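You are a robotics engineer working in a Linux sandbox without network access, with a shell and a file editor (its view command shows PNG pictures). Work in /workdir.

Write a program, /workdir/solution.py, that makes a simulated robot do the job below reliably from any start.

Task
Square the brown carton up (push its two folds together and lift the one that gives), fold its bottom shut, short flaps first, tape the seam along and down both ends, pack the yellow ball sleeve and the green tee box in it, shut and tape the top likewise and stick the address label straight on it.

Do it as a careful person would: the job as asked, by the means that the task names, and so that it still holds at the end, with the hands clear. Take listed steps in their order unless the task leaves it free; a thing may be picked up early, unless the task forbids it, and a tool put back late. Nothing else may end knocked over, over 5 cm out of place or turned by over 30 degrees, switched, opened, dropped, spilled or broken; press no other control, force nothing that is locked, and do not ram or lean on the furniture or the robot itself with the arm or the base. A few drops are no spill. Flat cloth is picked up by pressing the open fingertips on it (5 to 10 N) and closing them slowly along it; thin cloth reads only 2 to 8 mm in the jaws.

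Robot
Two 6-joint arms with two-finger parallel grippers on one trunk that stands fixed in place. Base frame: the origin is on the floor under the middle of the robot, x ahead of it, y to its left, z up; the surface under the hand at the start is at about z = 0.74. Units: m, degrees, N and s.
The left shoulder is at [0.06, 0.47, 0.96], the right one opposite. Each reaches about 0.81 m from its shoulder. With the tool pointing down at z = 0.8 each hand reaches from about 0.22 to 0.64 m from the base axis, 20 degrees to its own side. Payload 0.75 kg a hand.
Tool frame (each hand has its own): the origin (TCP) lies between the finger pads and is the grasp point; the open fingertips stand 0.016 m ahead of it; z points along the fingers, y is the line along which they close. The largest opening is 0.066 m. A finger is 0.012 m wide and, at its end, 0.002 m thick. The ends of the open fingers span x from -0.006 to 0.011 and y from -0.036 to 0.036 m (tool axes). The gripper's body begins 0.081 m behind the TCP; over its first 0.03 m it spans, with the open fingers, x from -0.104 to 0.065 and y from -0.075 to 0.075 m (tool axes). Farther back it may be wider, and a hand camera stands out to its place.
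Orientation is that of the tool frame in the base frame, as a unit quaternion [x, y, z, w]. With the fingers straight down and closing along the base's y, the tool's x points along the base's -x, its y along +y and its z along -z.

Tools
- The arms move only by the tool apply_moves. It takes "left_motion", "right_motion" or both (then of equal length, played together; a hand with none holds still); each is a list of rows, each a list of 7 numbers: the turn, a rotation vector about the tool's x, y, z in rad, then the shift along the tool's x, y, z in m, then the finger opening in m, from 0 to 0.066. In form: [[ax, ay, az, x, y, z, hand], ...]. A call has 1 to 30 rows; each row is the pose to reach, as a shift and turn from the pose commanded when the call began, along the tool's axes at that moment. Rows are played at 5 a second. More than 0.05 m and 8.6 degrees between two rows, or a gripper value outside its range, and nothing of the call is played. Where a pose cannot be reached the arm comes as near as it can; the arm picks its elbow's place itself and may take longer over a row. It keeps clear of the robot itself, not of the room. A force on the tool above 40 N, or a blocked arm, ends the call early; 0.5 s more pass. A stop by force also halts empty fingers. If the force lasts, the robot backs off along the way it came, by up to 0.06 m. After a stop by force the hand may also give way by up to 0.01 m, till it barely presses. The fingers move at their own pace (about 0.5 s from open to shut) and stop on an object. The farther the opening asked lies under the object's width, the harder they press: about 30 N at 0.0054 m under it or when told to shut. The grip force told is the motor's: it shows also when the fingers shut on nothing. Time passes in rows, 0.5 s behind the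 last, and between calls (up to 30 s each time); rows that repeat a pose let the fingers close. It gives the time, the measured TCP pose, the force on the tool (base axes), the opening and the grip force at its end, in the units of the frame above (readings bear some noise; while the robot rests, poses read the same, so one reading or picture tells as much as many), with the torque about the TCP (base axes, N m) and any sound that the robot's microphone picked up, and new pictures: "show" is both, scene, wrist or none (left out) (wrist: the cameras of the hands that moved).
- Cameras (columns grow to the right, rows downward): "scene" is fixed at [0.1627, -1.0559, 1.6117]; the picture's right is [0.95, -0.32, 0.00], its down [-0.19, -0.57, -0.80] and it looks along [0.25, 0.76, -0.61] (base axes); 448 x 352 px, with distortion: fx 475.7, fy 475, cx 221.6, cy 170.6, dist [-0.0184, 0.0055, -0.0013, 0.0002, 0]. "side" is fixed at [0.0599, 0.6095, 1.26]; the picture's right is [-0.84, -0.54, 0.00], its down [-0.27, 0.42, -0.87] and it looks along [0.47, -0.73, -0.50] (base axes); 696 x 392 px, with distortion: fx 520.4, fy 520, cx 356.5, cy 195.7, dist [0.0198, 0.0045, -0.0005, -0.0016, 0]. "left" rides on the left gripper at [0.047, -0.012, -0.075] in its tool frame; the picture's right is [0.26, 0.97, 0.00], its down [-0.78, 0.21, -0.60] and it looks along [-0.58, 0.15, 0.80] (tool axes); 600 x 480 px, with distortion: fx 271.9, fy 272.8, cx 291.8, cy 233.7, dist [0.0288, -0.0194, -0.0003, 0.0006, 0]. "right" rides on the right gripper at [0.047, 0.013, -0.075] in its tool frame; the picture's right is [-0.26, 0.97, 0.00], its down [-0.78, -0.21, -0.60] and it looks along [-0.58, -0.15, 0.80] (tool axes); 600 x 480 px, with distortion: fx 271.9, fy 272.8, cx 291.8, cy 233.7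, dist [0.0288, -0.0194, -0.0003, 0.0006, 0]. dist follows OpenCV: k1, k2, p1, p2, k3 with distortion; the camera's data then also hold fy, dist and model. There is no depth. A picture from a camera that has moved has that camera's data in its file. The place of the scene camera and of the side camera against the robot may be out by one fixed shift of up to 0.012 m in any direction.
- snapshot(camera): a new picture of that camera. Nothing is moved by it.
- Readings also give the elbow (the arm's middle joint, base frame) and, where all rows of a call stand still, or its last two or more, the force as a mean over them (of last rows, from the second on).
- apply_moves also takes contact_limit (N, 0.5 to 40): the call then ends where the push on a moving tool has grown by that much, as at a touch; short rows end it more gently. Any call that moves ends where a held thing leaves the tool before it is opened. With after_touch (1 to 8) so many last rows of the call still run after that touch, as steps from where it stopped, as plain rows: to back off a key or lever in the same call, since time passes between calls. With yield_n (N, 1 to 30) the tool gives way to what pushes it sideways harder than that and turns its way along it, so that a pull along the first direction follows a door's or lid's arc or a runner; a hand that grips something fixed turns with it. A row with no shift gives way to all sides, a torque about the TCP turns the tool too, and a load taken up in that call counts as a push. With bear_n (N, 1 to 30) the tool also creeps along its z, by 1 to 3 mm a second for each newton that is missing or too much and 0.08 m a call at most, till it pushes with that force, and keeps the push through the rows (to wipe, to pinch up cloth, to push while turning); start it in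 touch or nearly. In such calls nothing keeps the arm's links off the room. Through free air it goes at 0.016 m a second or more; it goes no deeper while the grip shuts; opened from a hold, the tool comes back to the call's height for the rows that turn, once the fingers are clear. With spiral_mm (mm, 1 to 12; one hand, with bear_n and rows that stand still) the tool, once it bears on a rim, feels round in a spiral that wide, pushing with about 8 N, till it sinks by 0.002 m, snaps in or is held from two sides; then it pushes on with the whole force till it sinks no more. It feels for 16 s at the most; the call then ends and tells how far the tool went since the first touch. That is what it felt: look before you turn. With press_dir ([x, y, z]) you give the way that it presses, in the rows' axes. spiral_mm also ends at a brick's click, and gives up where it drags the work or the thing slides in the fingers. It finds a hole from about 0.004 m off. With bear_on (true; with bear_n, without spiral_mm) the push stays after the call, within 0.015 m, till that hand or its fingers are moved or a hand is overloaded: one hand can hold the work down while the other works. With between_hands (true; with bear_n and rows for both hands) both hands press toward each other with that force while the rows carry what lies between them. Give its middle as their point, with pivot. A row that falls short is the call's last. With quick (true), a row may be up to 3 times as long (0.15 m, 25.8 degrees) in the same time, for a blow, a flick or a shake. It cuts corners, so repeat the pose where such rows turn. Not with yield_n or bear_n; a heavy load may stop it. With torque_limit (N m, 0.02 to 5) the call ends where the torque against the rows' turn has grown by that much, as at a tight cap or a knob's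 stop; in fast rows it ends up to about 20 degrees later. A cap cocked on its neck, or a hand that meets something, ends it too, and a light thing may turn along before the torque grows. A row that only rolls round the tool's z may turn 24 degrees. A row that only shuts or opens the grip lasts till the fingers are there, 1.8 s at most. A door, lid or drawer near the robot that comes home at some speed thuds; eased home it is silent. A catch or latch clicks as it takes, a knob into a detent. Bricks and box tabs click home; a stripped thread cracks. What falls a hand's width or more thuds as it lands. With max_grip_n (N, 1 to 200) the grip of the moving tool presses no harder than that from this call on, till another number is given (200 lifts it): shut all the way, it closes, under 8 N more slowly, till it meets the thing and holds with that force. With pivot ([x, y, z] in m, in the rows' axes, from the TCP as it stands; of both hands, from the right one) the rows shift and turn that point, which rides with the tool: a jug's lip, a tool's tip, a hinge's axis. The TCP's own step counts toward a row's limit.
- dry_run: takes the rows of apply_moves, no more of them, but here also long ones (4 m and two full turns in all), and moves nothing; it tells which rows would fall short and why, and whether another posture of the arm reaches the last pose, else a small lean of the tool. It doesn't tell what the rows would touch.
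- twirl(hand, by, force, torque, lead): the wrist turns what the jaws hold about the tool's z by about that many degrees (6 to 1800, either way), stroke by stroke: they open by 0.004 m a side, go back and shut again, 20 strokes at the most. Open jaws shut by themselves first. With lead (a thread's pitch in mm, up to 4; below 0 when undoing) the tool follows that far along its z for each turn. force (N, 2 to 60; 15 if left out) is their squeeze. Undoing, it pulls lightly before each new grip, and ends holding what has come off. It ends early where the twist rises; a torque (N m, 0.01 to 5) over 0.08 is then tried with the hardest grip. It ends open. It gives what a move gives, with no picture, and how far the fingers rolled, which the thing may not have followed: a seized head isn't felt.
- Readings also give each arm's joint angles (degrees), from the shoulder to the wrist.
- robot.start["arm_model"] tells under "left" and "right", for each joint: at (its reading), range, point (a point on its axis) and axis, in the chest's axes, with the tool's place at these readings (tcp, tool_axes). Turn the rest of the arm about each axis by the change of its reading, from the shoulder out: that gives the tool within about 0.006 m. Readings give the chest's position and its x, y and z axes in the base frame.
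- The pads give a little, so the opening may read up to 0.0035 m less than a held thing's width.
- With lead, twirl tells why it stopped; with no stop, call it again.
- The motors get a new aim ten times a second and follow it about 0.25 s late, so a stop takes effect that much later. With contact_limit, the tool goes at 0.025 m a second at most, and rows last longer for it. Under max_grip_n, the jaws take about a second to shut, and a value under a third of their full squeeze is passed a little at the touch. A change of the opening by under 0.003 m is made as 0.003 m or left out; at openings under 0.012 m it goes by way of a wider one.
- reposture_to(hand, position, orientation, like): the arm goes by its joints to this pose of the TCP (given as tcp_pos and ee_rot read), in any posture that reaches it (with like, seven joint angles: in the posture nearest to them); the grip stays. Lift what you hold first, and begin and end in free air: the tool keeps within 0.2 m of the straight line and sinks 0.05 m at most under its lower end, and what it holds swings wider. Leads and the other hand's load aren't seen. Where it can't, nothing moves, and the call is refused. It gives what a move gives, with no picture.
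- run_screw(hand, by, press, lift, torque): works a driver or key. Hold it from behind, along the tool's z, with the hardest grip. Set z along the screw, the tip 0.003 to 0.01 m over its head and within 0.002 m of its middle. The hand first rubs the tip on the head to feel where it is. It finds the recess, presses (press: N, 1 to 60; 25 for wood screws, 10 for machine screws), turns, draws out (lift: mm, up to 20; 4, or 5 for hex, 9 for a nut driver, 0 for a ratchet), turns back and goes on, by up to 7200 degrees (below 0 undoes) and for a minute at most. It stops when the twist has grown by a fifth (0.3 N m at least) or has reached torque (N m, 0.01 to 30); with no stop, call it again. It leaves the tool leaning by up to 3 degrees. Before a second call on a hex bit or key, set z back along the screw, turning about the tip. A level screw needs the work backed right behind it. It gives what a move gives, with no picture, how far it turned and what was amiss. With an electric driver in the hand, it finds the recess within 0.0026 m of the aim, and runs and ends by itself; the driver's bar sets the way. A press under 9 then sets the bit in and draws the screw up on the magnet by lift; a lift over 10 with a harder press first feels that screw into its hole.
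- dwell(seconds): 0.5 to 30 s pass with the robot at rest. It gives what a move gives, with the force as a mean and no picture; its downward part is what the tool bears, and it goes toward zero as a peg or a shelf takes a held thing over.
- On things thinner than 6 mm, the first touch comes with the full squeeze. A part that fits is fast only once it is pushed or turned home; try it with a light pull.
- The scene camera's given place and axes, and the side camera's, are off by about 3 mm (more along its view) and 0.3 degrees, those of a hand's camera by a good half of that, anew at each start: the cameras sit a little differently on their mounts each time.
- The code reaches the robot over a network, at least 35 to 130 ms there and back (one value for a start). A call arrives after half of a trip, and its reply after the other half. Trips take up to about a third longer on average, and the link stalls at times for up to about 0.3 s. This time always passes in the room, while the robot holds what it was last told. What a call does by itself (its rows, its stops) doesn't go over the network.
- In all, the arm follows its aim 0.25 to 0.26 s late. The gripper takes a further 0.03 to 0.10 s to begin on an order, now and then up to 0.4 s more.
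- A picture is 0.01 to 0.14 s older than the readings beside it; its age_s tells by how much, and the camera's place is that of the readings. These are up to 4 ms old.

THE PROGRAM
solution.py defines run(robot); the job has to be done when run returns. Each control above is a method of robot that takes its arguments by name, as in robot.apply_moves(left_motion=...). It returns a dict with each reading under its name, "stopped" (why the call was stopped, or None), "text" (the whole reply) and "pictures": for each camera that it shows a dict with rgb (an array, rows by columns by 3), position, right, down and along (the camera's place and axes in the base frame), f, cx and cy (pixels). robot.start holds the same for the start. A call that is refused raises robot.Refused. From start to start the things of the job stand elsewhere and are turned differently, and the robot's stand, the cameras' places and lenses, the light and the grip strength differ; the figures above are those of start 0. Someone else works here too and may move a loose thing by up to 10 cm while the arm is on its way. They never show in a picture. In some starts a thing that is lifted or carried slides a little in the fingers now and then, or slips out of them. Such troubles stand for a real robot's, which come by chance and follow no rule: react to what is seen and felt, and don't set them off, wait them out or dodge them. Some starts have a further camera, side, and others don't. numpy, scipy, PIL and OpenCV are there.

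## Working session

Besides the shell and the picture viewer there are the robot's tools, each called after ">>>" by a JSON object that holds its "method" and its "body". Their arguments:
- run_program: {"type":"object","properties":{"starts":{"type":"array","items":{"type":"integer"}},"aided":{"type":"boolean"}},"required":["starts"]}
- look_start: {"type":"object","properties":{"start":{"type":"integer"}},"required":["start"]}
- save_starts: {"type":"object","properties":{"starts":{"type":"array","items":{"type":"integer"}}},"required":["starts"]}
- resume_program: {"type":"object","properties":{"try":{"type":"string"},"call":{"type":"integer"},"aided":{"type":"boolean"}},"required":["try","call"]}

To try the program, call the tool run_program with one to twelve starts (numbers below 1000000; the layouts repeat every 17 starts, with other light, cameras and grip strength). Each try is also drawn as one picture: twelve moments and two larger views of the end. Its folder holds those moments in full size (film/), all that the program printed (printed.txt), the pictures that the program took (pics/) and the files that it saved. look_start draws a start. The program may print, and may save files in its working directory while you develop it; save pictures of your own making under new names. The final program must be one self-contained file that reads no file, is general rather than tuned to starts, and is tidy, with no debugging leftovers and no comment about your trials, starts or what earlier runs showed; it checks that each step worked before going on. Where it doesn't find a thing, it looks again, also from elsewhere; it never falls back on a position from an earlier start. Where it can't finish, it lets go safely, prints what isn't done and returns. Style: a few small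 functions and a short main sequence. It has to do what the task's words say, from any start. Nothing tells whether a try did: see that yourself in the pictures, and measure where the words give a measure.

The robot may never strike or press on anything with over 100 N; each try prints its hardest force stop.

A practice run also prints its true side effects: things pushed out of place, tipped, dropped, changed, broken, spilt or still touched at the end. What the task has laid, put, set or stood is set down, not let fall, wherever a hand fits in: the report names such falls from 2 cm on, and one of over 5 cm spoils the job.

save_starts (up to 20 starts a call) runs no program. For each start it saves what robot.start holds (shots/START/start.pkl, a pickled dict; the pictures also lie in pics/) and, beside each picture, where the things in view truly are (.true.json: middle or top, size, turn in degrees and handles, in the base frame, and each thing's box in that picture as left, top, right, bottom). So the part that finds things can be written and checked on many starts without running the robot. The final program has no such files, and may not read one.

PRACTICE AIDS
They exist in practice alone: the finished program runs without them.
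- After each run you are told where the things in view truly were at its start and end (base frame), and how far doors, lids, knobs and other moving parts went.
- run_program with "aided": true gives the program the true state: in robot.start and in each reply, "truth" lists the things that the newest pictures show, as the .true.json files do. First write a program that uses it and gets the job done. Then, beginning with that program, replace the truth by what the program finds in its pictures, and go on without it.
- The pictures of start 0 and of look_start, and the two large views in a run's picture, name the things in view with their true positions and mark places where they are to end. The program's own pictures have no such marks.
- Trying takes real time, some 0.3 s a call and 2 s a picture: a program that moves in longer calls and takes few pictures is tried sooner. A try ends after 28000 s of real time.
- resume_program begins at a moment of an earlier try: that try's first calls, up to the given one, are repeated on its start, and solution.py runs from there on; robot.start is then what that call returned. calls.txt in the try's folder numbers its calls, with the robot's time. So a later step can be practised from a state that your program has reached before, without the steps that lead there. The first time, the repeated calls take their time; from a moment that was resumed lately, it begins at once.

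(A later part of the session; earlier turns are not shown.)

```bash
cd /workdir/new; cat d_things.py
```

```text
# ---------------------------------------------------------------- the things of the job

BROWN = Colour((0.21, 0.3, -0.55), (0.11, 0.16, 0.8), (1, 1, 0))
YELLOW = Colour((0.02, 1.1, -0.35), (0.15, 0.55, 1), (0, 0.5, 0))
GREEN = Colour((-0.53, 0.26, -0.85), (0.35, 0.28, 1.2), (-1, 0, 0))
RUST = Colour((0.7, 0.4, -0.8), (0.55, 0.8, 1), (0.5, 0.2, 0))
RED = Colour((1.1, 0.15, -0.9), (0.5, 0.4, 1), (1, 0, 0))
SLATE = Colour((-0.06, -0.11, -1.0), (0.1, 0.12, 0.7), (0, 0, -0.5))
WHITE = Colour((0, -0.02, 0.2), (0.08, 0.1, 0.5), (-0.5, -0.5, 0.4))
LENGTH, WIDTH, HEIGHT, FLAP, CARD = 0.21, 0.15, 0.101, 0.0755, 0.003
TOP = HEIGHT / 2 + CARD
LABEL = np.array([0.095, 0.06, 0.0004])
ROLLER, ROLLER_RADIUS = np.array([0.1415, -0.0505, 0]), 0.012

# How far a thing may be from where it is thought to be: three shifts, three turns, a carton's skew and four folds.
SLIDING = np.r_[0.02, 0.02, 0, 0, 0, 0.2, np.zeros(5)]
RACKING = SLIDING + np.r_[np.zeros(6), 8, np.zeros(4)]
FLAPPING = RACKING + np.r_[np.zeros(7), [6] * 4]
HELD = np.r_[[0.005] * 3, [0.06] * 3, np.zeros(5)]


class Thing:
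    """Something made of boxes, told by the colour of all but the `dull` ones and by `marks`, each a colour and boxes.

    Unless it is held, it rests at the height `floor`."""

    def __init__(self, name, colour, boxes, dull=(), marks=(), mass=0.0):
        self.name, self.colour, self.bright, self.dull, self.marks = name, colour, list(boxes), list(dull), marks
        self.T, self.floor, self.spread, self.mass = np.eye(4), TABLE, SLIDING, mass

    def parts(self):
        return self.bright + self.dull

    def boxes(self):
        return carried(self.T, self.parts())

    def looks(self):
        return carried(self.T, self.bright)

    def patches(self):
        return [(self.colour, self.looks()), *[(colour, carried(self.T, boxes)) for colour, boxes in self.marks]]

    def grounded(self):
        if self.floor:
            self.T = moved(self.T, (self.floor - corners(self.boxes())[:, 2].min()) * Z)
        return self

    def placed(self, T, **changes):
        """A copy of it at another pose."""
        other = copy.copy(self)
        vars(other).update(changes, T=T)
        return other.grounded()

    def varied(self, x, **changes):
        return self.placed(swung(moved(self.T, x[:3]), turned(x[3:6])), **changes)


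class Carton(Thing):
    """Its frame has x along the seam and z toward the upper flaps. Sides 0 and 1 are its ends (+x, -x), 2 and 3 its
    long sides (+y, -y). `skew` is the angle between its walls; a flap's fold is 0 when open and 90 when shut."""

    def __init__(self):
        super().__init__("carton", BROWN, [])
        self.T, self.skew, self.upper, self.lower = pose(R=axes(-X, x=Y)), 2.0, np.zeros(4), np.zeros(4)

    def wall(self, side):
        """A frame at the middle of a wall's inner face, with x along it and y inward."""
        across = heading(self.skew)
        middle = (LENGTH * X, -LENGTH * X, WIDTH * across, -WIDTH * across)[side] / 2
        return pose(middle, rot(Z, (self.skew, self.skew + 180, 180, 0)[side]))

    def crease(self, side, fold=0.0, up=1):
        """A flap's frame, with x along its crease, z toward its end and y to its inner side."""
        return self.wall(side) @ pose(up * (HEIGHT / 2 - 0.004 * (side < 2)) * Z, rot(Y, 90 - 90 * up) @ rot(X, -fold))

    def flap(self, side, fold=None):
        """An upper flap's frame in the room."""
        return self.T @ self.crease(side, self.upper[side] if fold is None else fold)

    def parts(self, but=None):
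        out = []
        for side, half in enumerate((WIDTH / 2, WIDTH / 2, LENGTH / 2, LENGTH / 2)):
            flap = [block([0.004 * (side < 2) - half, -CARD, 0], [half - 0.004 * (side < 2), 0, FLAP])]
            out += carried(self.wall(side), [block([-half, -CARD, -HEIGHT / 2], [half, 0, HEIGHT / 2])])
            out += carried(self.crease(side, self.lower[side], -1), flap)
            out += carried(self.crease(side, self.upper[side]), flap * (side != but))
        return out

    def looks(self):
        return self.boxes()

    def varied(self, x):
        return super().varied(x, skew=self.skew + x[6], upper=self.upper + x[7:])

    def skewed(self, skew):
        """A copy with another skew, with side 2 where it is."""
        return self.placed(self.T @ pose(WIDTH / 2 * (heading(self.skew) - heading(skew))), skew=skew)


def cuboid(name, colour, *size):
    return Thing(name, colour, [(np.eye(4), np.array(size) / 2)])


def tape_gun():
    """Its frame has x from the handle to the head; it lies with z up."""
    roll = [(pose([0.036, 0.008, -0.001], rot(Z, a)), np.array([0.0505, 0.0135, 0.0235])) for a in range(0, 180, 30)]
    handle, head = block([-0.1515, -0.0275, -0.014], [-0.027, -0.0085, 0.013]), block([0.06, -0.063, -0.029], [0.154, -0.02, 0.029])
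    return Thing("tape gun", RUST, [handle, *roll], [head], [(RED, [handle])], mass=0.45)


def label_feeder():
    """Its frame is that of the label on it, with x from the label's free end to its far end."""
    body, back = (block([x, -0.059, -0.075], [0.095, 0.059, -0.001]) for x in (-0.013, 0.05))
    sides = [block([-0.013, k * 0.033, -0.04], [0.05, k * 0.059, -0.001]) for k in (1, -1)]
    return Thing("label feeder", WHITE, [(np.eye(4), LABEL / 2)], [body], [(SLATE, [back]), (SLATE, sides)])


def refine(views, things, others, slack):
    """The views, shifted by about `slack` at most, and the things, varied, so that they fit; and the share that does."""
    def scene(x):
        changes, shifts = np.split(x, [len(SLIDING) * len(things)])
        return ([view.posed(moved(view.T, shift)) for view, shift in zip(views, shifts.reshape(-1, 3))],
                [thing.varied(change) for thing, change in zip(things, np.split(changes, len(things)))])

    spread = np.concatenate([thing.spread if thing.floor else HELD for thing in things] + [np.full(3 * len(views), slack)])
    x, share = fit(scene, np.zeros(len(spread)), spread, others)
    return *scene(x), share


def sight(views, things, others, reach, slack=0.003):
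    """Fit the things to the views; if need be, the first is searched for within `reach`. Gives the shifted views."""
    shifted, seen, share = refine(views, things, others, slack)
    for _ in range(3):
        if share > 0.8:
            break
        change = search(views, things[0].patches(), things[0].T[:3, 3], reach)
        second = refine(views, [things[0].placed(change @ things[0].T), *things[1:]], others, slack)
        if second[2] > share + 0.05:
            shifted, seen, share = second
        elif min(share, second[2]) > 0.7:
            break
    if share < 0.55:
        raise Failed(f"the {things[0].name} is not to be seen")
    for thing, better in zip(things, seen):
        vars(thing).update(vars(better))
    return shifted


# ---------------------------------------------------------------- looking round

SURVEY = {"left": [[0, 4, 77, 20, 105, 7], [10, 12, 112, 86, 57, 0], [60, -16, 146, 36, -27, 126], [70, 15, 69, -20, 62, 86],
                   [56, 48, 37, -30, 56, -64], [70, 31, 48, -25, 76, -122], [58, 12, 84, -21, 68, -93],
                   [20, 28, 100, -86, -57, -143], [50, 18, 128, 55, -48, -149], [39, 9, 132, -73, -43, 129],
                   [70, 21, 104, 83, -37, 52]],
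          "right": [[-9, -13, 98, -13, 77, -114], [-11, 2, 95, 37, 72, -60], [68, -35, 139, -57, 59, -25],
                    [90, 16, 87, -64, 95, -88], [53, 46, 42, -51, 88, -56], [71, 20, 72, -34, 69, -149],
                    [48, -12, 109, -22, 63, -133], [66, 10, 132, 87, -63, 129], [9, 0, 141, -91, -58, 92],
                    [55, -14, 147, 86, -23, -140], [35, 13, 101, 42, 29, 153]]}
MID_TABLE = np.array([0.55, -0.1, TABLE])
UNSEEN = [block([0.2, -1, 0.7], [1, 1, 0.83]), block([0.62, -0.6, 0.7], [1, 0.3, 1.02])]


def grid(xs, ys, z=TABLE):
    return np.array([[x, y, z] for x in xs for y in ys])


def survey(rig):
    """Views from all round, each with the joint readings at which it was taken."""
    def shot(camera):
        rig.note(rig.robot.dwell(seconds=0.5))
        return rig.shoot(rig.view(camera)), camera.arm and camera.arm.q

    shots = []
    for arm in rig.arms:
        arm.travel(HOME)
    for arm in rig.arms:
        for q in SURVEY[arm.side]:
            arm.travel(np.radians(q + RANDOM.uniform(-2, 2, 6)))
            shots.append(shot(arm.camera))
        arm.travel(HOME)
    return shots + [shot(camera) for camera in rig.cameras]


class Calibration:
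    """Finds the arms' and the cameras' errors from the shots of a survey."""

    def __init__(self, rig, shots):
        self.rig, self.shots, self.matches = rig, shots, Matches([view for view, _ in shots])
        arm = [0.045] * 6 + [0.003] * 3 + [0.006, 0.006, 0] + [0.002] * 2
        mounts = [np.array([3, 3, 5, 5, 5, 5]) * (0.0006 if camera.arm else 0.001) for camera in rig.cameras]
        self.spread = np.concatenate([arm, arm, [0.007] * 3, *mounts])
        self.x = np.zeros(len(self.spread))

    def chains(self, x):
        return {arm: Chain(arm.side, error) for arm, error in zip(self.rig.arms, (x[:14], x[14:28]))}

    def mounts(self, x):
        return {camera: moved(camera.mount @ pose(error[:3], turned(error[3:])), x[28:31] * (not camera.arm))
                for camera, error in zip(self.rig.cameras, x[31:len(self.x)].reshape(-1, 6))}

    def views(self, x):
        chains, mounts = self.chains(x), self.mounts(x)
        return [view.posed((chains[view.camera.arm].forward(q) if view.camera.arm else np.eye(4)) @ mounts[view.camera])
                for view, q in self.shots]

    def roughly(self):
        """Make the views agree on their features."""
        for scale in (40, 28, 20, 14, 10, 7, 5, 3, 2, 1.5, 1, 1):
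            self.x = solve(lambda x: self.matches.misses(self.views(x)), self.x, self.spread, scale)
        if len(self.matches.places(self.views(self.x))) < 300:
            raise Failed("the pictures have too little in common to calibrate the arms")
        return self.views(self.x)

    def finely(self, things):
        """Make them agree also on the outlines of things that lie on the table, and hand the result to the rig."""
        def scene(x):
            slid = zip(things, np.split(x[len(self.x):], len(things)))
            return self.views(x), [thing.varied(shift) for thing, shift in slid]

        spread = np.r_[self.spread, np.tile(SLIDING, len(things))]
        x, _ = fit(scene, np.r_[self.x, np.zeros(len(spread) - len(self.x))], spread, [], (6, 4, 3), self.matches.misses)
        views, chains, mounts = self.views(x), self.chains(x), self.mounts(x)
        for arm in chains:
            arm.chain = arm.calibrated = chains[arm]
        for camera in mounts:
            camera.mount = mounts[camera]
        return views


def balance(camera, views):
    """Learn in which tint a camera shows the table."""
    top, own = grid(np.arange(0.36, 0.7, 0.01), np.arange(-0.6, 0.3, 0.01)), [v for v in views if v.camera is camera]
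    tints = np.vstack([sample(view.tint, view.project(top))[view.sees(top)] for view in own])
    cast = np.median(tints[tints[:, 2] >= np.median(tints[:, 2])], 0)
    camera.white = camera.white + cast
    for view in own:
        view.tint -= cast


def anywhere(views, thing):
    """Find a thing, wherever on the table it lies."""
    thing = thing.placed(pose(MID_TABLE, thing.T[:3, :3]))
    sight(views, [thing], [], (0.35, 0.8, np.pi), slack=0)
    return thing


def table_edge(views, lines):
    """Of lines of points at the table's height, the one that all the views show as an edge."""
    def sharpness(view):
        pixels, brightness = view.project(lines), view.tint[..., 2]
        out = unit(np.gradient(pixels, axis=1) @ [[0, -1], [1, 0]] + 1e-9)
        near, far = (np.abs(sample(brightness, pixels + k * out) - sample(brightness, pixels - k * out)) for k in (1.5, 5))
        return (np.minimum(near, np.minimum(far, 0.08)) * view.sees(lines)).sum(1)

    return lines[np.argmax(sum(map(sharpness, views)))]


def table_corner(views, things):
    """Where the table's near edge and its left end meet."""
    views = [view.without([box for thing in things for box in thing.boxes()]) for view in views]
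    x, y, _ = np.array([thing.T[:3, 3] for thing in things]).T
    xs, ys = np.arange(0.2, x.min(), 0.002), np.arange(y.max() + 0.04, 0.9, 0.002)
    near = table_edge(views, np.array([grid([x], np.arange(-0.5, 0.25, 0.01)) for x in xs]))[0, 0]
    return near, table_edge(views, np.array([grid(near + np.arange(0.02, 0.4, 0.01), [y]) for y in ys]))[0, 1]


def clutter(points):
    """A box, turned and leaning as they do, round the features that stand over the table."""
    points = points[np.all((points > [0.5, -0.8, 0.83]) & (points < [1.1, 0.6, 1.15]), 1)]
    _, cell, counts = np.unique(np.round(points / 0.02), axis=0, return_inverse=True, return_counts=True)
    solid = points[counts[cell.ravel()] >= 4]
    if len(solid) < 100:
        return UNSEEN[1:]
    R = axes(np.linalg.eigh(np.cov(solid.T))[1][:, 0], y=Z)
    feet = solid - (solid[:, 2:] - TABLE) * R[:, 1] / R[2, 1]
    low, high = np.percentile(np.vstack([solid, feet]) @ R, [0.5, 99.5], axis=0)
    return carried(pose(R=R), [block(low - [0.04, 0, 0.005], high + [0.04, 0.04, 0.005])])


def look_round(rig):
    """Calibrate the arms and the cameras, and find the things, the table's edges and what else stands about."""
    rig.furniture = FURNITURE + UNSEEN
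    calibration = Calibration(rig, survey(rig))
    views = calibration.roughly()
    for camera in rig.cameras:
        balance(camera, views)
    things = [anywhere(views, thing) for thing in (
        Carton(), cuboid("ball sleeve", YELLOW, 0.135, 0.046, 0.046), cuboid("tee box", GREEN, 0.095, 0.05, 0.03))]
    views = calibration.finely(things)
    things = [anywhere(views, thing) for thing in [*things, label_feeder(), tape_gun()]]
    rig.carton, rig.sleeve, rig.tees, rig.feeder, rig.gun = rig.things = things
    if rig.carton.T[1, 0] < 0:
        rig.carton.T = swung(rig.carton.T, rot(Z, 180))
    rig.near_edge, rig.left_end = table_corner(views, things)
    rig.furniture = FURNITURE + clutter(calibration.matches.places(views))
```

```bash
cd /workdir/new; cat a_geom.py b_vision.py
```

```text
"""Set up a flat carton, pack it, tape it and label it, with two arms and their cameras.

Lengths are in metres and angles in degrees, but joint angles and rotation vectors are in radians.
A pose is a 4 x 4 matrix in the base frame. A box is a pair of a pose and three half sizes.
"""
import copy
from contextlib import contextmanager, suppress
from functools import partial
from itertools import combinations, product

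import cv2
import numpy as np
from scipy.spatial.transform import Rotation

X, Y, Z = np.eye(3)
TABLE = 0.74
RANDOM = np.random.default_rng(0)


class Failed(Exception):
    """A step that did not work out."""


@contextmanager
def supposing(owner, **changes):
    """Plan for a while as if these attributes had other values."""
    before = {name: getattr(owner, name) for name in changes}
    vars(owner).update(changes)
    yield
    vars(owner).update(before)


# ---------------------------------------------------------------- geometry

def unit(v):
    return np.asarray(v, float) / np.linalg.norm(v, axis=-1, keepdims=True)


def turned(rotation_vector):
    return cv2.Rodrigues(np.asarray(rotation_vector, float))[0]


def rot(axis, degrees):
    return turned(unit(axis) * np.radians(degrees))


def rotvec(R):
    return Rotation.from_matrix(R[:3, :3]).as_rotvec()


def heading(degrees):
    return rot(Z, degrees) @ X


def bearing(v):
    return np.degrees(np.arctan2(v[1], v[0]))


def tilt(toward, degrees):
    """Straight down, but leaning toward a level direction."""
    return unit(toward) * np.sin(np.radians(degrees)) - Z * np.cos(np.radians(degrees))


def axes(z, x=None, y=None):
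    """The rotation with this z axis and, as nearly as may be, this x or y axis."""
    z = unit(z)
    y = unit(np.cross(z, x) if y is None else y - z * np.dot(y, z))
    return np.column_stack([np.cross(y, z), y, z])


def pose(position=(0, 0, 0), R=np.eye(3)):
    T = np.eye(4)
    T[:3, :3], T[:3, 3] = R, position
    return T


def inv(T):
    return pose(-T[:3, :3].T @ T[:3, 3], T[:3, :3].T)


def at(T, points):
    return np.asarray(points, float) @ T[:3, :3].T + T[:3, 3]


def moved(T, shift):
    return pose(T[:3, 3] + shift, T[:3, :3])


def swung(T, R):
    return pose(T[:3, 3], R @ T[:3, :3])


def distance(A, B):
    return np.linalg.norm(A[:3, 3] - B[:3, 3])


def angle(A, B):
    return np.degrees(np.arccos(np.clip(((A[:3, :3] * B[:3, :3]).sum() - 1) / 2, -1, 1)))


def blend(A, B, share):
    return pose((1 - share) * A[:3, 3] + share * B[:3, 3], A[:3, :3] @ turned(share * rotvec(inv(A) @ B)))


def steps(A, goals, step, turn):
    """Poses that lead from A through the goals, at most this far apart."""
    out = []
    for B in goals:
        n = int(np.ceil(max(distance(A, B) / step, angle(A, B) / turn, 1)))
        out += [blend(A, B, (k + 1) / n) for k in range(n)]
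        A = B
    return out


def block(corner, opposite):
    return pose((np.array(corner) + opposite) / 2), np.abs(np.array(opposite) - corner) / 2


def carried(T, boxes):
    return [(T @ B, half) for B, half in boxes]


def stacked(boxes):
    return [np.array(part) for part in zip(*boxes)]


def place(boxes, owner, local):
    """Points in the boxes, each given by its box's index and by coordinates from -1 to 1."""
    T, half = stacked(boxes)
    return np.einsum("nij,nj->ni", T[owner, :3, :3], local * half[owner]) + T[owner, :3, 3]


def corners(boxes):
    signs = np.array(list(product((-1, 1), repeat=3)))
    return place(boxes, np.repeat(np.arange(len(boxes)), 8), np.tile(signs, (len(boxes), 1)))


def gap(these, those):
    """How far apart two lists of boxes are at least, up to 0.1; below 0 where they overlap."""
    if not those:
        return 0.1
    (A, half_a), (B, half_b) = stacked(these), stacked(those)
    between = np.einsum("aij,abi->abj", A[:, :3, :3], B[None, :, :3, 3] - A[:, None, :3, 3])
    outside = np.linalg.norm(np.maximum(np.abs(between) - half_a[:, None], 0), axis=2)
    a, b = np.nonzero(outside - np.linalg.norm(half_b, axis=1) < 0.1)
    R = np.einsum("nij,nik->nkj", A[a, :3, :3], B[b, :3, :3])
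    ways = np.concatenate([np.broadcast_to(np.eye(3), R.shape), R, *[np.cross(e, R) for e in np.eye(3)]], 1)
    ways = ways / (np.linalg.norm(ways, axis=2, keepdims=True) + 1e-9)
    apart = (np.abs(ways @ between[a, b, :, None]) - np.abs(ways) @ half_a[a, :, None]
             - np.abs(ways @ R.transpose(0, 2, 1)) @ half_b[b, :, None])
    return np.where(np.abs(ways).max(2) > 0.5, apart[..., 0], -1).max(1).min(initial=0.1)


def lacking(room, wanted):
    """A cost for having less room than is wanted."""
    return (max(wanted - room, 0) / wanted) ** 2


def first_hit(boxes, origin, rays):
    """How far along each ray the nearest of the boxes lies; inf where there is none."""
    nearest = np.full(len(rays), np.inf)
    for T, half in boxes:
        start, way = at(inv(T), origin), rays @ T[:3, :3] + 1e-12
        a, b = (-half - start) / way, (half - start) / way
        enter, leave = np.minimum(a, b).max(1), np.maximum(a, b).min(1)
        nearest = np.where((0 < enter) & (enter < leave), np.minimum(nearest, enter), nearest)
    return nearest


# ---------------------------------------------------------------- kinematics

SIDES = ("left", "right")
SIGN = {"left": -1.0, "right": 1.0}
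SHOULDER = {"left": np.array([0.06, 0.47, 0.96]), "right": np.array([0.06, -0.47, 0.96])}
LOWEST, HIGHEST = np.radians([[-175, -104, 2, -175, -105, -175], [175, 70, 178, 175, 126, 175]])
HOME = np.radians([15, -5, 90, 0, 85, 0])
HAND, OPEN = 0.2, 0.066
PALM = [block([-0.022, -0.075, -0.072], [0.022, 0.075, -0.1]), block([0.022, -0.03, -0.073], [0.065, 0.03, -0.1]),
        block([-0.115, -0.035, -0.09], [-0.04, 0.035, -0.137]), block([-0.03, -0.03, -0.1], [0.03, 0.03, -0.22])]


def tool(tip, z, x=None, y=None):
    """The tool pose that has its fingertips at this point."""
    R = axes(z, x, y)
    return pose(tip - 0.016 * R[:, 2], R)


def backed(T, by):
    return T @ pose(-by * Z)


class Chain:
    """An arm's geometry. `error` holds its joints' offsets, its base's shift and turn, and its links' excess lengths."""

    def __init__(self, side, error=np.zeros(14)):
        self.signs, self.offset = np.array([SIGN[side], 1, 1, SIGN[side], 1, SIGN[side]]), error[:6]
        self.base = pose(SHOULDER[side] + error[6:9], turned(error[9:12]))
        self.upper_arm, self.forearm = np.array([0.0595, 0, 0.3 + error[12]]), 0.3 + error[13]

    def shifted(self, by):
        other = copy.copy(self)
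        other.base = moved(self.base, by)
        return other

    def places(self, q):
        """The elbow's place, the wrist's place and the tool's pose at these joint readings."""
        a = self.signs * (q + self.offset)
        R = self.base[:3, :3] @ turned(a[0] * Z) @ turned(a[1] * Y)
        elbow = self.base[:3, 3] + R @ self.upper_arm
        R = R @ turned(a[2] * Y)
        wrist = elbow + self.forearm * R[:, 2]
        R = R @ turned(a[3] * Z) @ turned(a[4] * Y) @ turned(a[5] * Z)
        return elbow, wrist, pose(wrist + HAND * R[:, 2], R)

    def forward(self, q):
        return self.places(q)[2]

    def solutions(self, T):
        """All joint readings, with the elbow up, that give this tool pose."""
        T = inv(self.base) @ T
        reach, upper, fore = T[:3, 3] - HAND * T[:3, 2], np.linalg.norm(self.upper_arm), self.forearm
        cosine = (reach @ reach - upper ** 2 - fore ** 2) / (2 * upper * fore)
        if abs(cosine) > 1:
            return []
        bend, yaw, crook = np.arccos(cosine), np.arctan2(reach[1], reach[0]), np.arcsin(self.upper_arm[0] / upper)
        lift = np.arctan2(np.hypot(*reach[:2]), reach[2]) - np.arctan2(fore * np.sin(bend), upper + fore * cosine)
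        M = (turned(yaw * Z) @ turned((lift + bend) * Y)).T @ T[:3, :3]
        both = [[yaw, lift - crook, bend + crook, np.arctan2(k * M[1, 2], k * M[0, 2]),
                 k * np.arccos(np.clip(M[2, 2], -1, 1)), np.arctan2(k * M[2, 1], -k * M[2, 0])] for k in (1, -1)]
        return [q for q in self.signs * both - self.offset if np.all(LOWEST <= q) and np.all(q <= HIGHEST)]

    def follow(self, q, poses):
        """The joint readings that lead on from q through the poses, or None."""
        qs = [q]
        for T in poses:
            near = [q for q in self.solutions(T) if np.abs(q - qs[-1]).max() < 0.9]
            if not near:
                return None
            qs.append(near[0])
        return qs[1:]

    def postures(self, path):
        """The ways in which the arm can follow a path: how awkward each is, and its joint readings."""
        if not all(map(self.solutions, path)):
            return
        poses = steps(path[0], path, 0.025, 10)
        for qs in filter(None, [self.follow(first, poses) for first in self.solutions(path[0])]):
            room = np.minimum(qs - LOWEST, HIGHEST - qs).min(0) - [0, 0, 0.2, 0, 0, 0]
            tight = np.maximum(0.35 - np.r_[room, np.abs(qs)[:, 4].min()], 0)
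            if room.min() > 0.1:
                yield 20 * tight @ tight + 0.03 * np.abs(qs)[:, [3, 5]].max(0).sum(), qs

    def lag(self, q, way, load, push):
        """How far each joint rests from its command: last moved that way, with a load in kg, pushing with a force."""
        def work(q):
            elbow, wrist, T = self.places(q)
            weight = 9.8 * (1.1 * elbow[2] + 0.9 * wrist[2] + 0.9 * (T[2, 3] - 0.09 * T[2, 2]))
            return np.array([weight, T[:3, 3] @ (push + 9.8 * load * Z)])

        own, outer = (work(q) - [work(q + 1e-4 * u) for u in np.eye(6)]).T / 1e-4
        friction = [0.1, 0.12, 0.2, 0.22, 0.22, 0.2] + np.abs(own) * [0, 0.06, 0.055, 0, 0, 0]
        sag = own * [0, 0.106, 0.105, 0.5, 0.33, 0] + outer * [0.72, 0.17, 0.17, 0.55, 0.4, 0.5]
        return np.radians(sag - way * friction)


def travelled(a, b):
    """How far a part of the arm may move between two sets of joint angles."""
    return np.abs(b - a) @ [0.6, 0.6, 0.45, 0.22, 0.22, 0.15]


def fingers(width):
    sections = (0.01, 0.006, 0.016, -0.005), (0.018, 0.015, -0.005, -0.03), (0.026, 0.024, -0.03, -0.072)
    return [block([-x, k * width / 2, front], [x, k * (width / 2 + y), back])
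            for k in (1, -1) for x, y, front, back in sections]


def limb(a, b):
    R = axes(b - a, y=np.cross(b - a, Z + 1e-3 * X))
    return pose((a + b) / 2, R), np.array([0.03, 0.03, np.linalg.norm(b - a) / 2 + 0.02])


# ---------------------------------------------------------------- vision

def sample(image, pixels):
    pixels = np.asarray(pixels, np.float32)
    rows = pixels.reshape(-1, pixels.shape[-2], 2)
    values = cv2.remap(image, rows[..., 0], rows[..., 1], cv2.INTER_LINEAR)
    return values.reshape(pixels.shape[:-1] + image.shape[2:])


class Camera:
    """A lens, its pose (on the tool, if an arm carries it) and the tint in which it shows the table."""

    def __init__(self, name, picture, mount, arm):
        self.name, self.mount, self.arm, self.white = name, mount, arm, np.zeros(3)
        self.size = np.shape(picture["rgb"])[:2]
        self.K = np.array([[picture["f"], 0, picture["cx"]], [0, picture.get("fy", picture["f"]), picture["cy"]], Z])
        self.dist = np.array(picture.get("dist", np.zeros(5)), float)

    def pixels(self, points):
        x, y = np.moveaxis(points[..., :2] / np.maximum(points[..., 2:], 0.002), -1, 0)
        k1, k2, p1, p2, _ = self.dist
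        r2 = np.minimum(x * x + y * y, 2.2)
        scale = 1 + k1 * r2 + k2 * r2 * r2 + 2 * (p1 * np.clip(y, -2, 2) + p2 * np.clip(x, -2, 2))
        pixels = np.stack([x * scale + p2 * r2, y * scale + p1 * r2], -1) * np.diag(self.K)[:2] + self.K[:2, 2]
        return np.where(points[..., 2:] > 0, pixels, -1e4)

    def rays(self, pixels):
        flat = cv2.undistortPoints(np.asarray(pixels, float).reshape(-1, 1, 2), self.K, self.dist)[:, 0]
        return unit(np.column_stack([flat, np.ones(len(flat))]))


class View:
    """What a camera sees from the pose T; `free` is where no part of the robot is in the picture."""

    def __init__(self, camera, T):
        self.camera, self.T, self.free = camera, T, np.ones(camera.size, np.uint8)

    def without(self, boxes):
        for box in boxes:
            points = at(inv(self.T), corners([box]))
            if points[:, 2].max() > 0.005:
                points[:, 2] = np.maximum(points[:, 2], 0.005)
                cv2.fillConvexPoly(self.free, cv2.convexHull(self.camera.pixels(points).astype(np.int32)), 0)
        self.free = cv2.erode(self.free, np.ones((9, 9), np.uint8))
        return self

    def develop(self, picture):
        """Take in the picture. A tint is the logarithm of red over green, green over blue and brightness."""
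        self.rgb = np.asarray(picture["rgb"])
        logs = np.log(cv2.GaussianBlur(self.rgb.astype(np.float32), (0, 0), 0.9) + 6)
        self.tint = (logs @ [[1, 0, 1 / 3], [-1, 1, 1 / 3], [0, -1, 1 / 3]] - self.camera.white).astype(np.float32)
        return self

    def posed(self, T):
        other = copy.copy(self)
        other.T = T
        return other

    def project(self, points):
        return self.camera.pixels(at(inv(self.T), points))

    def sees(self, points):
        return sample(self.free, self.project(points)) > 0

    def hits(self, boxes, pixels):
        return first_hit(boxes, self.T[:3, 3], self.camera.rays(pixels) @ self.T[:3, :3].T)

    def likeness(self, colour):
        """From 1 where the picture has this colour to -1 where it has another; 0 where the robot is."""
        unlike = (((self.tint - colour.tint) / colour.spread) ** 2).sum(-1)
        return ((2 / (1 + unlike ** 2) - 1) * self.free).astype(np.float32)


class Colour:
    """A tint, how much it may vary, and the mix of tints that best sets it off from what is around."""

    def __init__(self, tint, spread, contrast):
        self.tint, self.spread, self.contrast = np.array([tint, spread, contrast], np.float32)


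def solve(misses, x, spread, scale):
    """One least squares step that plays down misses beyond `scale`; x is expected within `spread` of zero."""
    free = np.flatnonzero(spread)
    miss = misses(x)
    slopes = np.column_stack([(misses(x + 1e-3 * spread * u) - miss) / 1e-3 for u in np.eye(len(x))[free]])
    weighed = slopes.T * 0.05 / (1 + (miss / scale) ** 2) ** 2
    step = np.zeros(len(x))
    step[free] = np.linalg.solve(weighed @ slopes + np.eye(len(free)), weighed @ miss + x[free] / spread[free])
    return x - spread * step


class Matches:
    """The features that two of the views share: for each, the two views' indices and its ray in either camera."""

    def __init__(self, views):
        sift, features, found = cv2.SIFT_create(contrastThreshold=0.02), [], []
        for index, view in enumerate(views):
            points, looks = sift.detectAndCompute(cv2.cvtColor(view.rgb, cv2.COLOR_RGB2GRAY), view.free)
            if len(points) > 1:
                features.append((index, view.camera.rays([p.pt for p in points]), np.float32(unit(np.sqrt(looks)))))
        for (i, rays_i, looks_i), (j, rays_j, looks_j) in combinations(features, 2):
            unlike = 1 - looks_i @ looks_j.T
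            best, (first, second) = unlike.argmin(1), np.partition(unlike, 1, axis=1)[:, :2].T
            sure = np.flatnonzero((unlike.argmin(0)[best] == np.arange(len(best))) & (first < 0.64 * second))
            found.append((np.tile([i, j], (len(sure), 1)), np.stack([rays_i[sure], rays_j[best[sure]]], 1)))
        self.pairs, self.rays = map(np.concatenate, zip(*found))

    def lines(self, views):
        """The first camera's place, the way to the second one, and the two rays in the room."""
        T = np.array([view.T for view in views])[self.pairs]
        return T[:, 0, :3, 3], T[:, 1, :3, 3] - T[:, 0, :3, 3], *np.einsum("nkij,nkj->kni", T[..., :3, :3], self.rays)

    def misses(self, views):
        """By about how many pixels the two rays miss each other."""
        _, base, a, b = self.lines(views)
        across_a, across_b = np.cross(base, a), np.cross(base, b)
        return 270 * (across_a * b).sum(1) / np.sqrt((across_a ** 2 + across_b ** 2).sum(1) + 1e-12)

    def places(self, views):
        origin, base, a, b = self.lines(views)
        normal = np.cross(a, b)
        depth = (np.cross(base, b) * normal).sum(1) / ((normal ** 2).sum(1) + 1e-12)
        good = (np.abs(self.misses(views)) < 1) & (depth > 0) & (np.linalg.norm(normal, axis=1) > 0.1)
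        return (origin + depth[:, None] * a)[good]


def scatter(boxes, count):
    """Points spread through the boxes, more of them in the larger ones."""
    area = np.array([np.sort(half)[1:].prod() for _, half in boxes])
    return place(boxes, RANDOM.choice(len(boxes), count, p=area / area.sum()), RANDOM.uniform(-1, 1, (count, 3)))


def search(views, patches, centre, spread):
    """The slide and turn, of about `spread` at most, that bring patches, each a colour and boxes, to where they are seen."""
    clues = [(scatter(boxes, 80 // len(patches)) - centre, [cv2.GaussianBlur(view.likeness(colour), (0, 0), 2) for view in views])
             for colour, boxes in patches]
    tries = RANDOM.uniform(-1, 1, (int(400 + 3e4 * spread[0] * spread[1]), 3)) * spread
    tries[0] = 0
    for blur in 0.8 ** np.arange(12):
        score = 0
        for points, images in clues:
            flat = (points @ [1, 1j, 0]) * np.exp(1j * tries[:, 2:]) + tries[:, :2] @ [[1], [1j]]
            placed = centre + np.stack(np.broadcast_arrays(flat.real, flat.imag, points[:, 2]), -1)
            score += sum(sample(image, view.project(placed)).mean(1) for view, image in zip(views, images))
        best = tries[np.argsort(-score)[:20]]
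        tries = np.vstack([best, np.repeat(best, 20, 0) + RANDOM.normal(size=(400, 3)) * blur * [0.02, 0.02, spread[2] / 3]])
    return pose(centre + np.r_[best[0, :2], 0], turned(best[0, 2] * Z)) @ pose(-centre)


def edge_points(boxes, spacing=0.006):
    """Points along the boxes' edges, as `place` takes them, and each one's direction."""
    owner, local, along = [], [], []
    for (index, (_, half)), k in product(enumerate(boxes), range(3)):
        n = int(2 * half[k] / spacing)
        for a, b in product((1, -1), repeat=2) if n > 1 else ():
            local += [np.roll([(2 * np.arange(n) + 1) / n - 1, [a] * n, [b] * n], k, axis=0).T]
            owner, along = owner + [index] * n, along + [np.eye(3)[k]] * n
    return np.array(owner), np.vstack(local), np.array(along)


def outline(view, boxes, others):
    """The edge points that lie on the boxes' outline in a view, with their pixels and outward directions."""
    owner, local, along = edge_points(boxes)
    points = place(boxes, owner, local)
    pixels = view.project(points)
    out = unit((view.project(place(boxes, owner, local + 0.01 * along)) - pixels + 1e-9) @ [[0, -1], [1, 0]])
    ahead, behind = (np.isfinite(view.hits(boxes, pixels + k * out)) for k in (0.4, -0.4))
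    out[ahead] *= -1
    keep = (ahead != behind) & np.isinf(view.hits(boxes, pixels + 4 * out)) & view.sees(points)
    keep &= first_hit(others, view.T[:3, 3], points - view.T[:3, 3]) > 1
    return owner[keep], local[keep], pixels[keep], out[keep]


def seek_edges(view, colour, pixels, out, reach):
    """From each pixel, the place along its direction where the colour ends, and whether there is one."""
    offsets = np.arange(-reach - 2, reach + 3)
    lines, across = pixels[:, None] + offsets[:, None] * out[:, None], out[:, None, ::-1] * [1, -1]
    values = sum(sample(view.tint, lines + k * across) for k in (-1.5, 0, 1.5)) @ colour.contrast / 3
    free = sample(view.free, lines) > 0
    fall = (values[:, :-2] - values[:, 2:]) * (free[:, :-2] & free[:, 2:])
    before, here, after = fall[:, :-2], fall[:, 1:-1], fall[:, 2:]
    merit = (np.minimum(here, 0.2) + 0.3 * here) * np.exp(-0.5 * (offsets[2:-2] / reach) ** 2)
    best = np.arange(len(pixels)), np.argmax(merit * (here >= np.maximum(before, after)), 1)
    fine = np.clip(0.5 * (after - before)[best] / np.maximum((2 * here - before - after)[best], 1e-6), -0.5, 0.5)
    return pixels + (offsets[2:-2][best[1]] + fine)[:, None] * out, here[best] > 0.07


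def fit(scene, x, spread, others, reaches=(20, 14, 10, 6, 4, 3), more=lambda views: []):
    """Find x so that scene(x), views and things, has the outlines that are seen; gives x and the share that fits."""
    for reach in reaches:
        (views, things), edges, count = scene(x), [], 0
        for (i, view), (k, thing) in product(enumerate(views), enumerate(things)):
            hiding = others + [box for other in things if other is not thing for box in other.boxes()]
            owner, local, pixels, out = outline(view, thing.looks(), hiding)
            if len(owner):
                found, clear = seek_edges(view, thing.colour, pixels, out, reach)
                edges.append((i, k, owner[clear], local[clear], found[clear], out[clear]))
                count += len(owner)

        def misses(x):
            views, things = scene(x)
            boxes = [thing.looks() for thing in things]
            return np.concatenate([more(views)] + [((views[i].project(place(boxes[k], owner, local)) - found) * out).sum(1)
                                                   for i, k, owner, local, found, out in edges])

        for _ in range(2):
            x = solve(misses, x, spread, max(1.5, reach / 3))
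    return x, (np.abs(misses(x)) < 2.5).sum() / max(count, 30)
```

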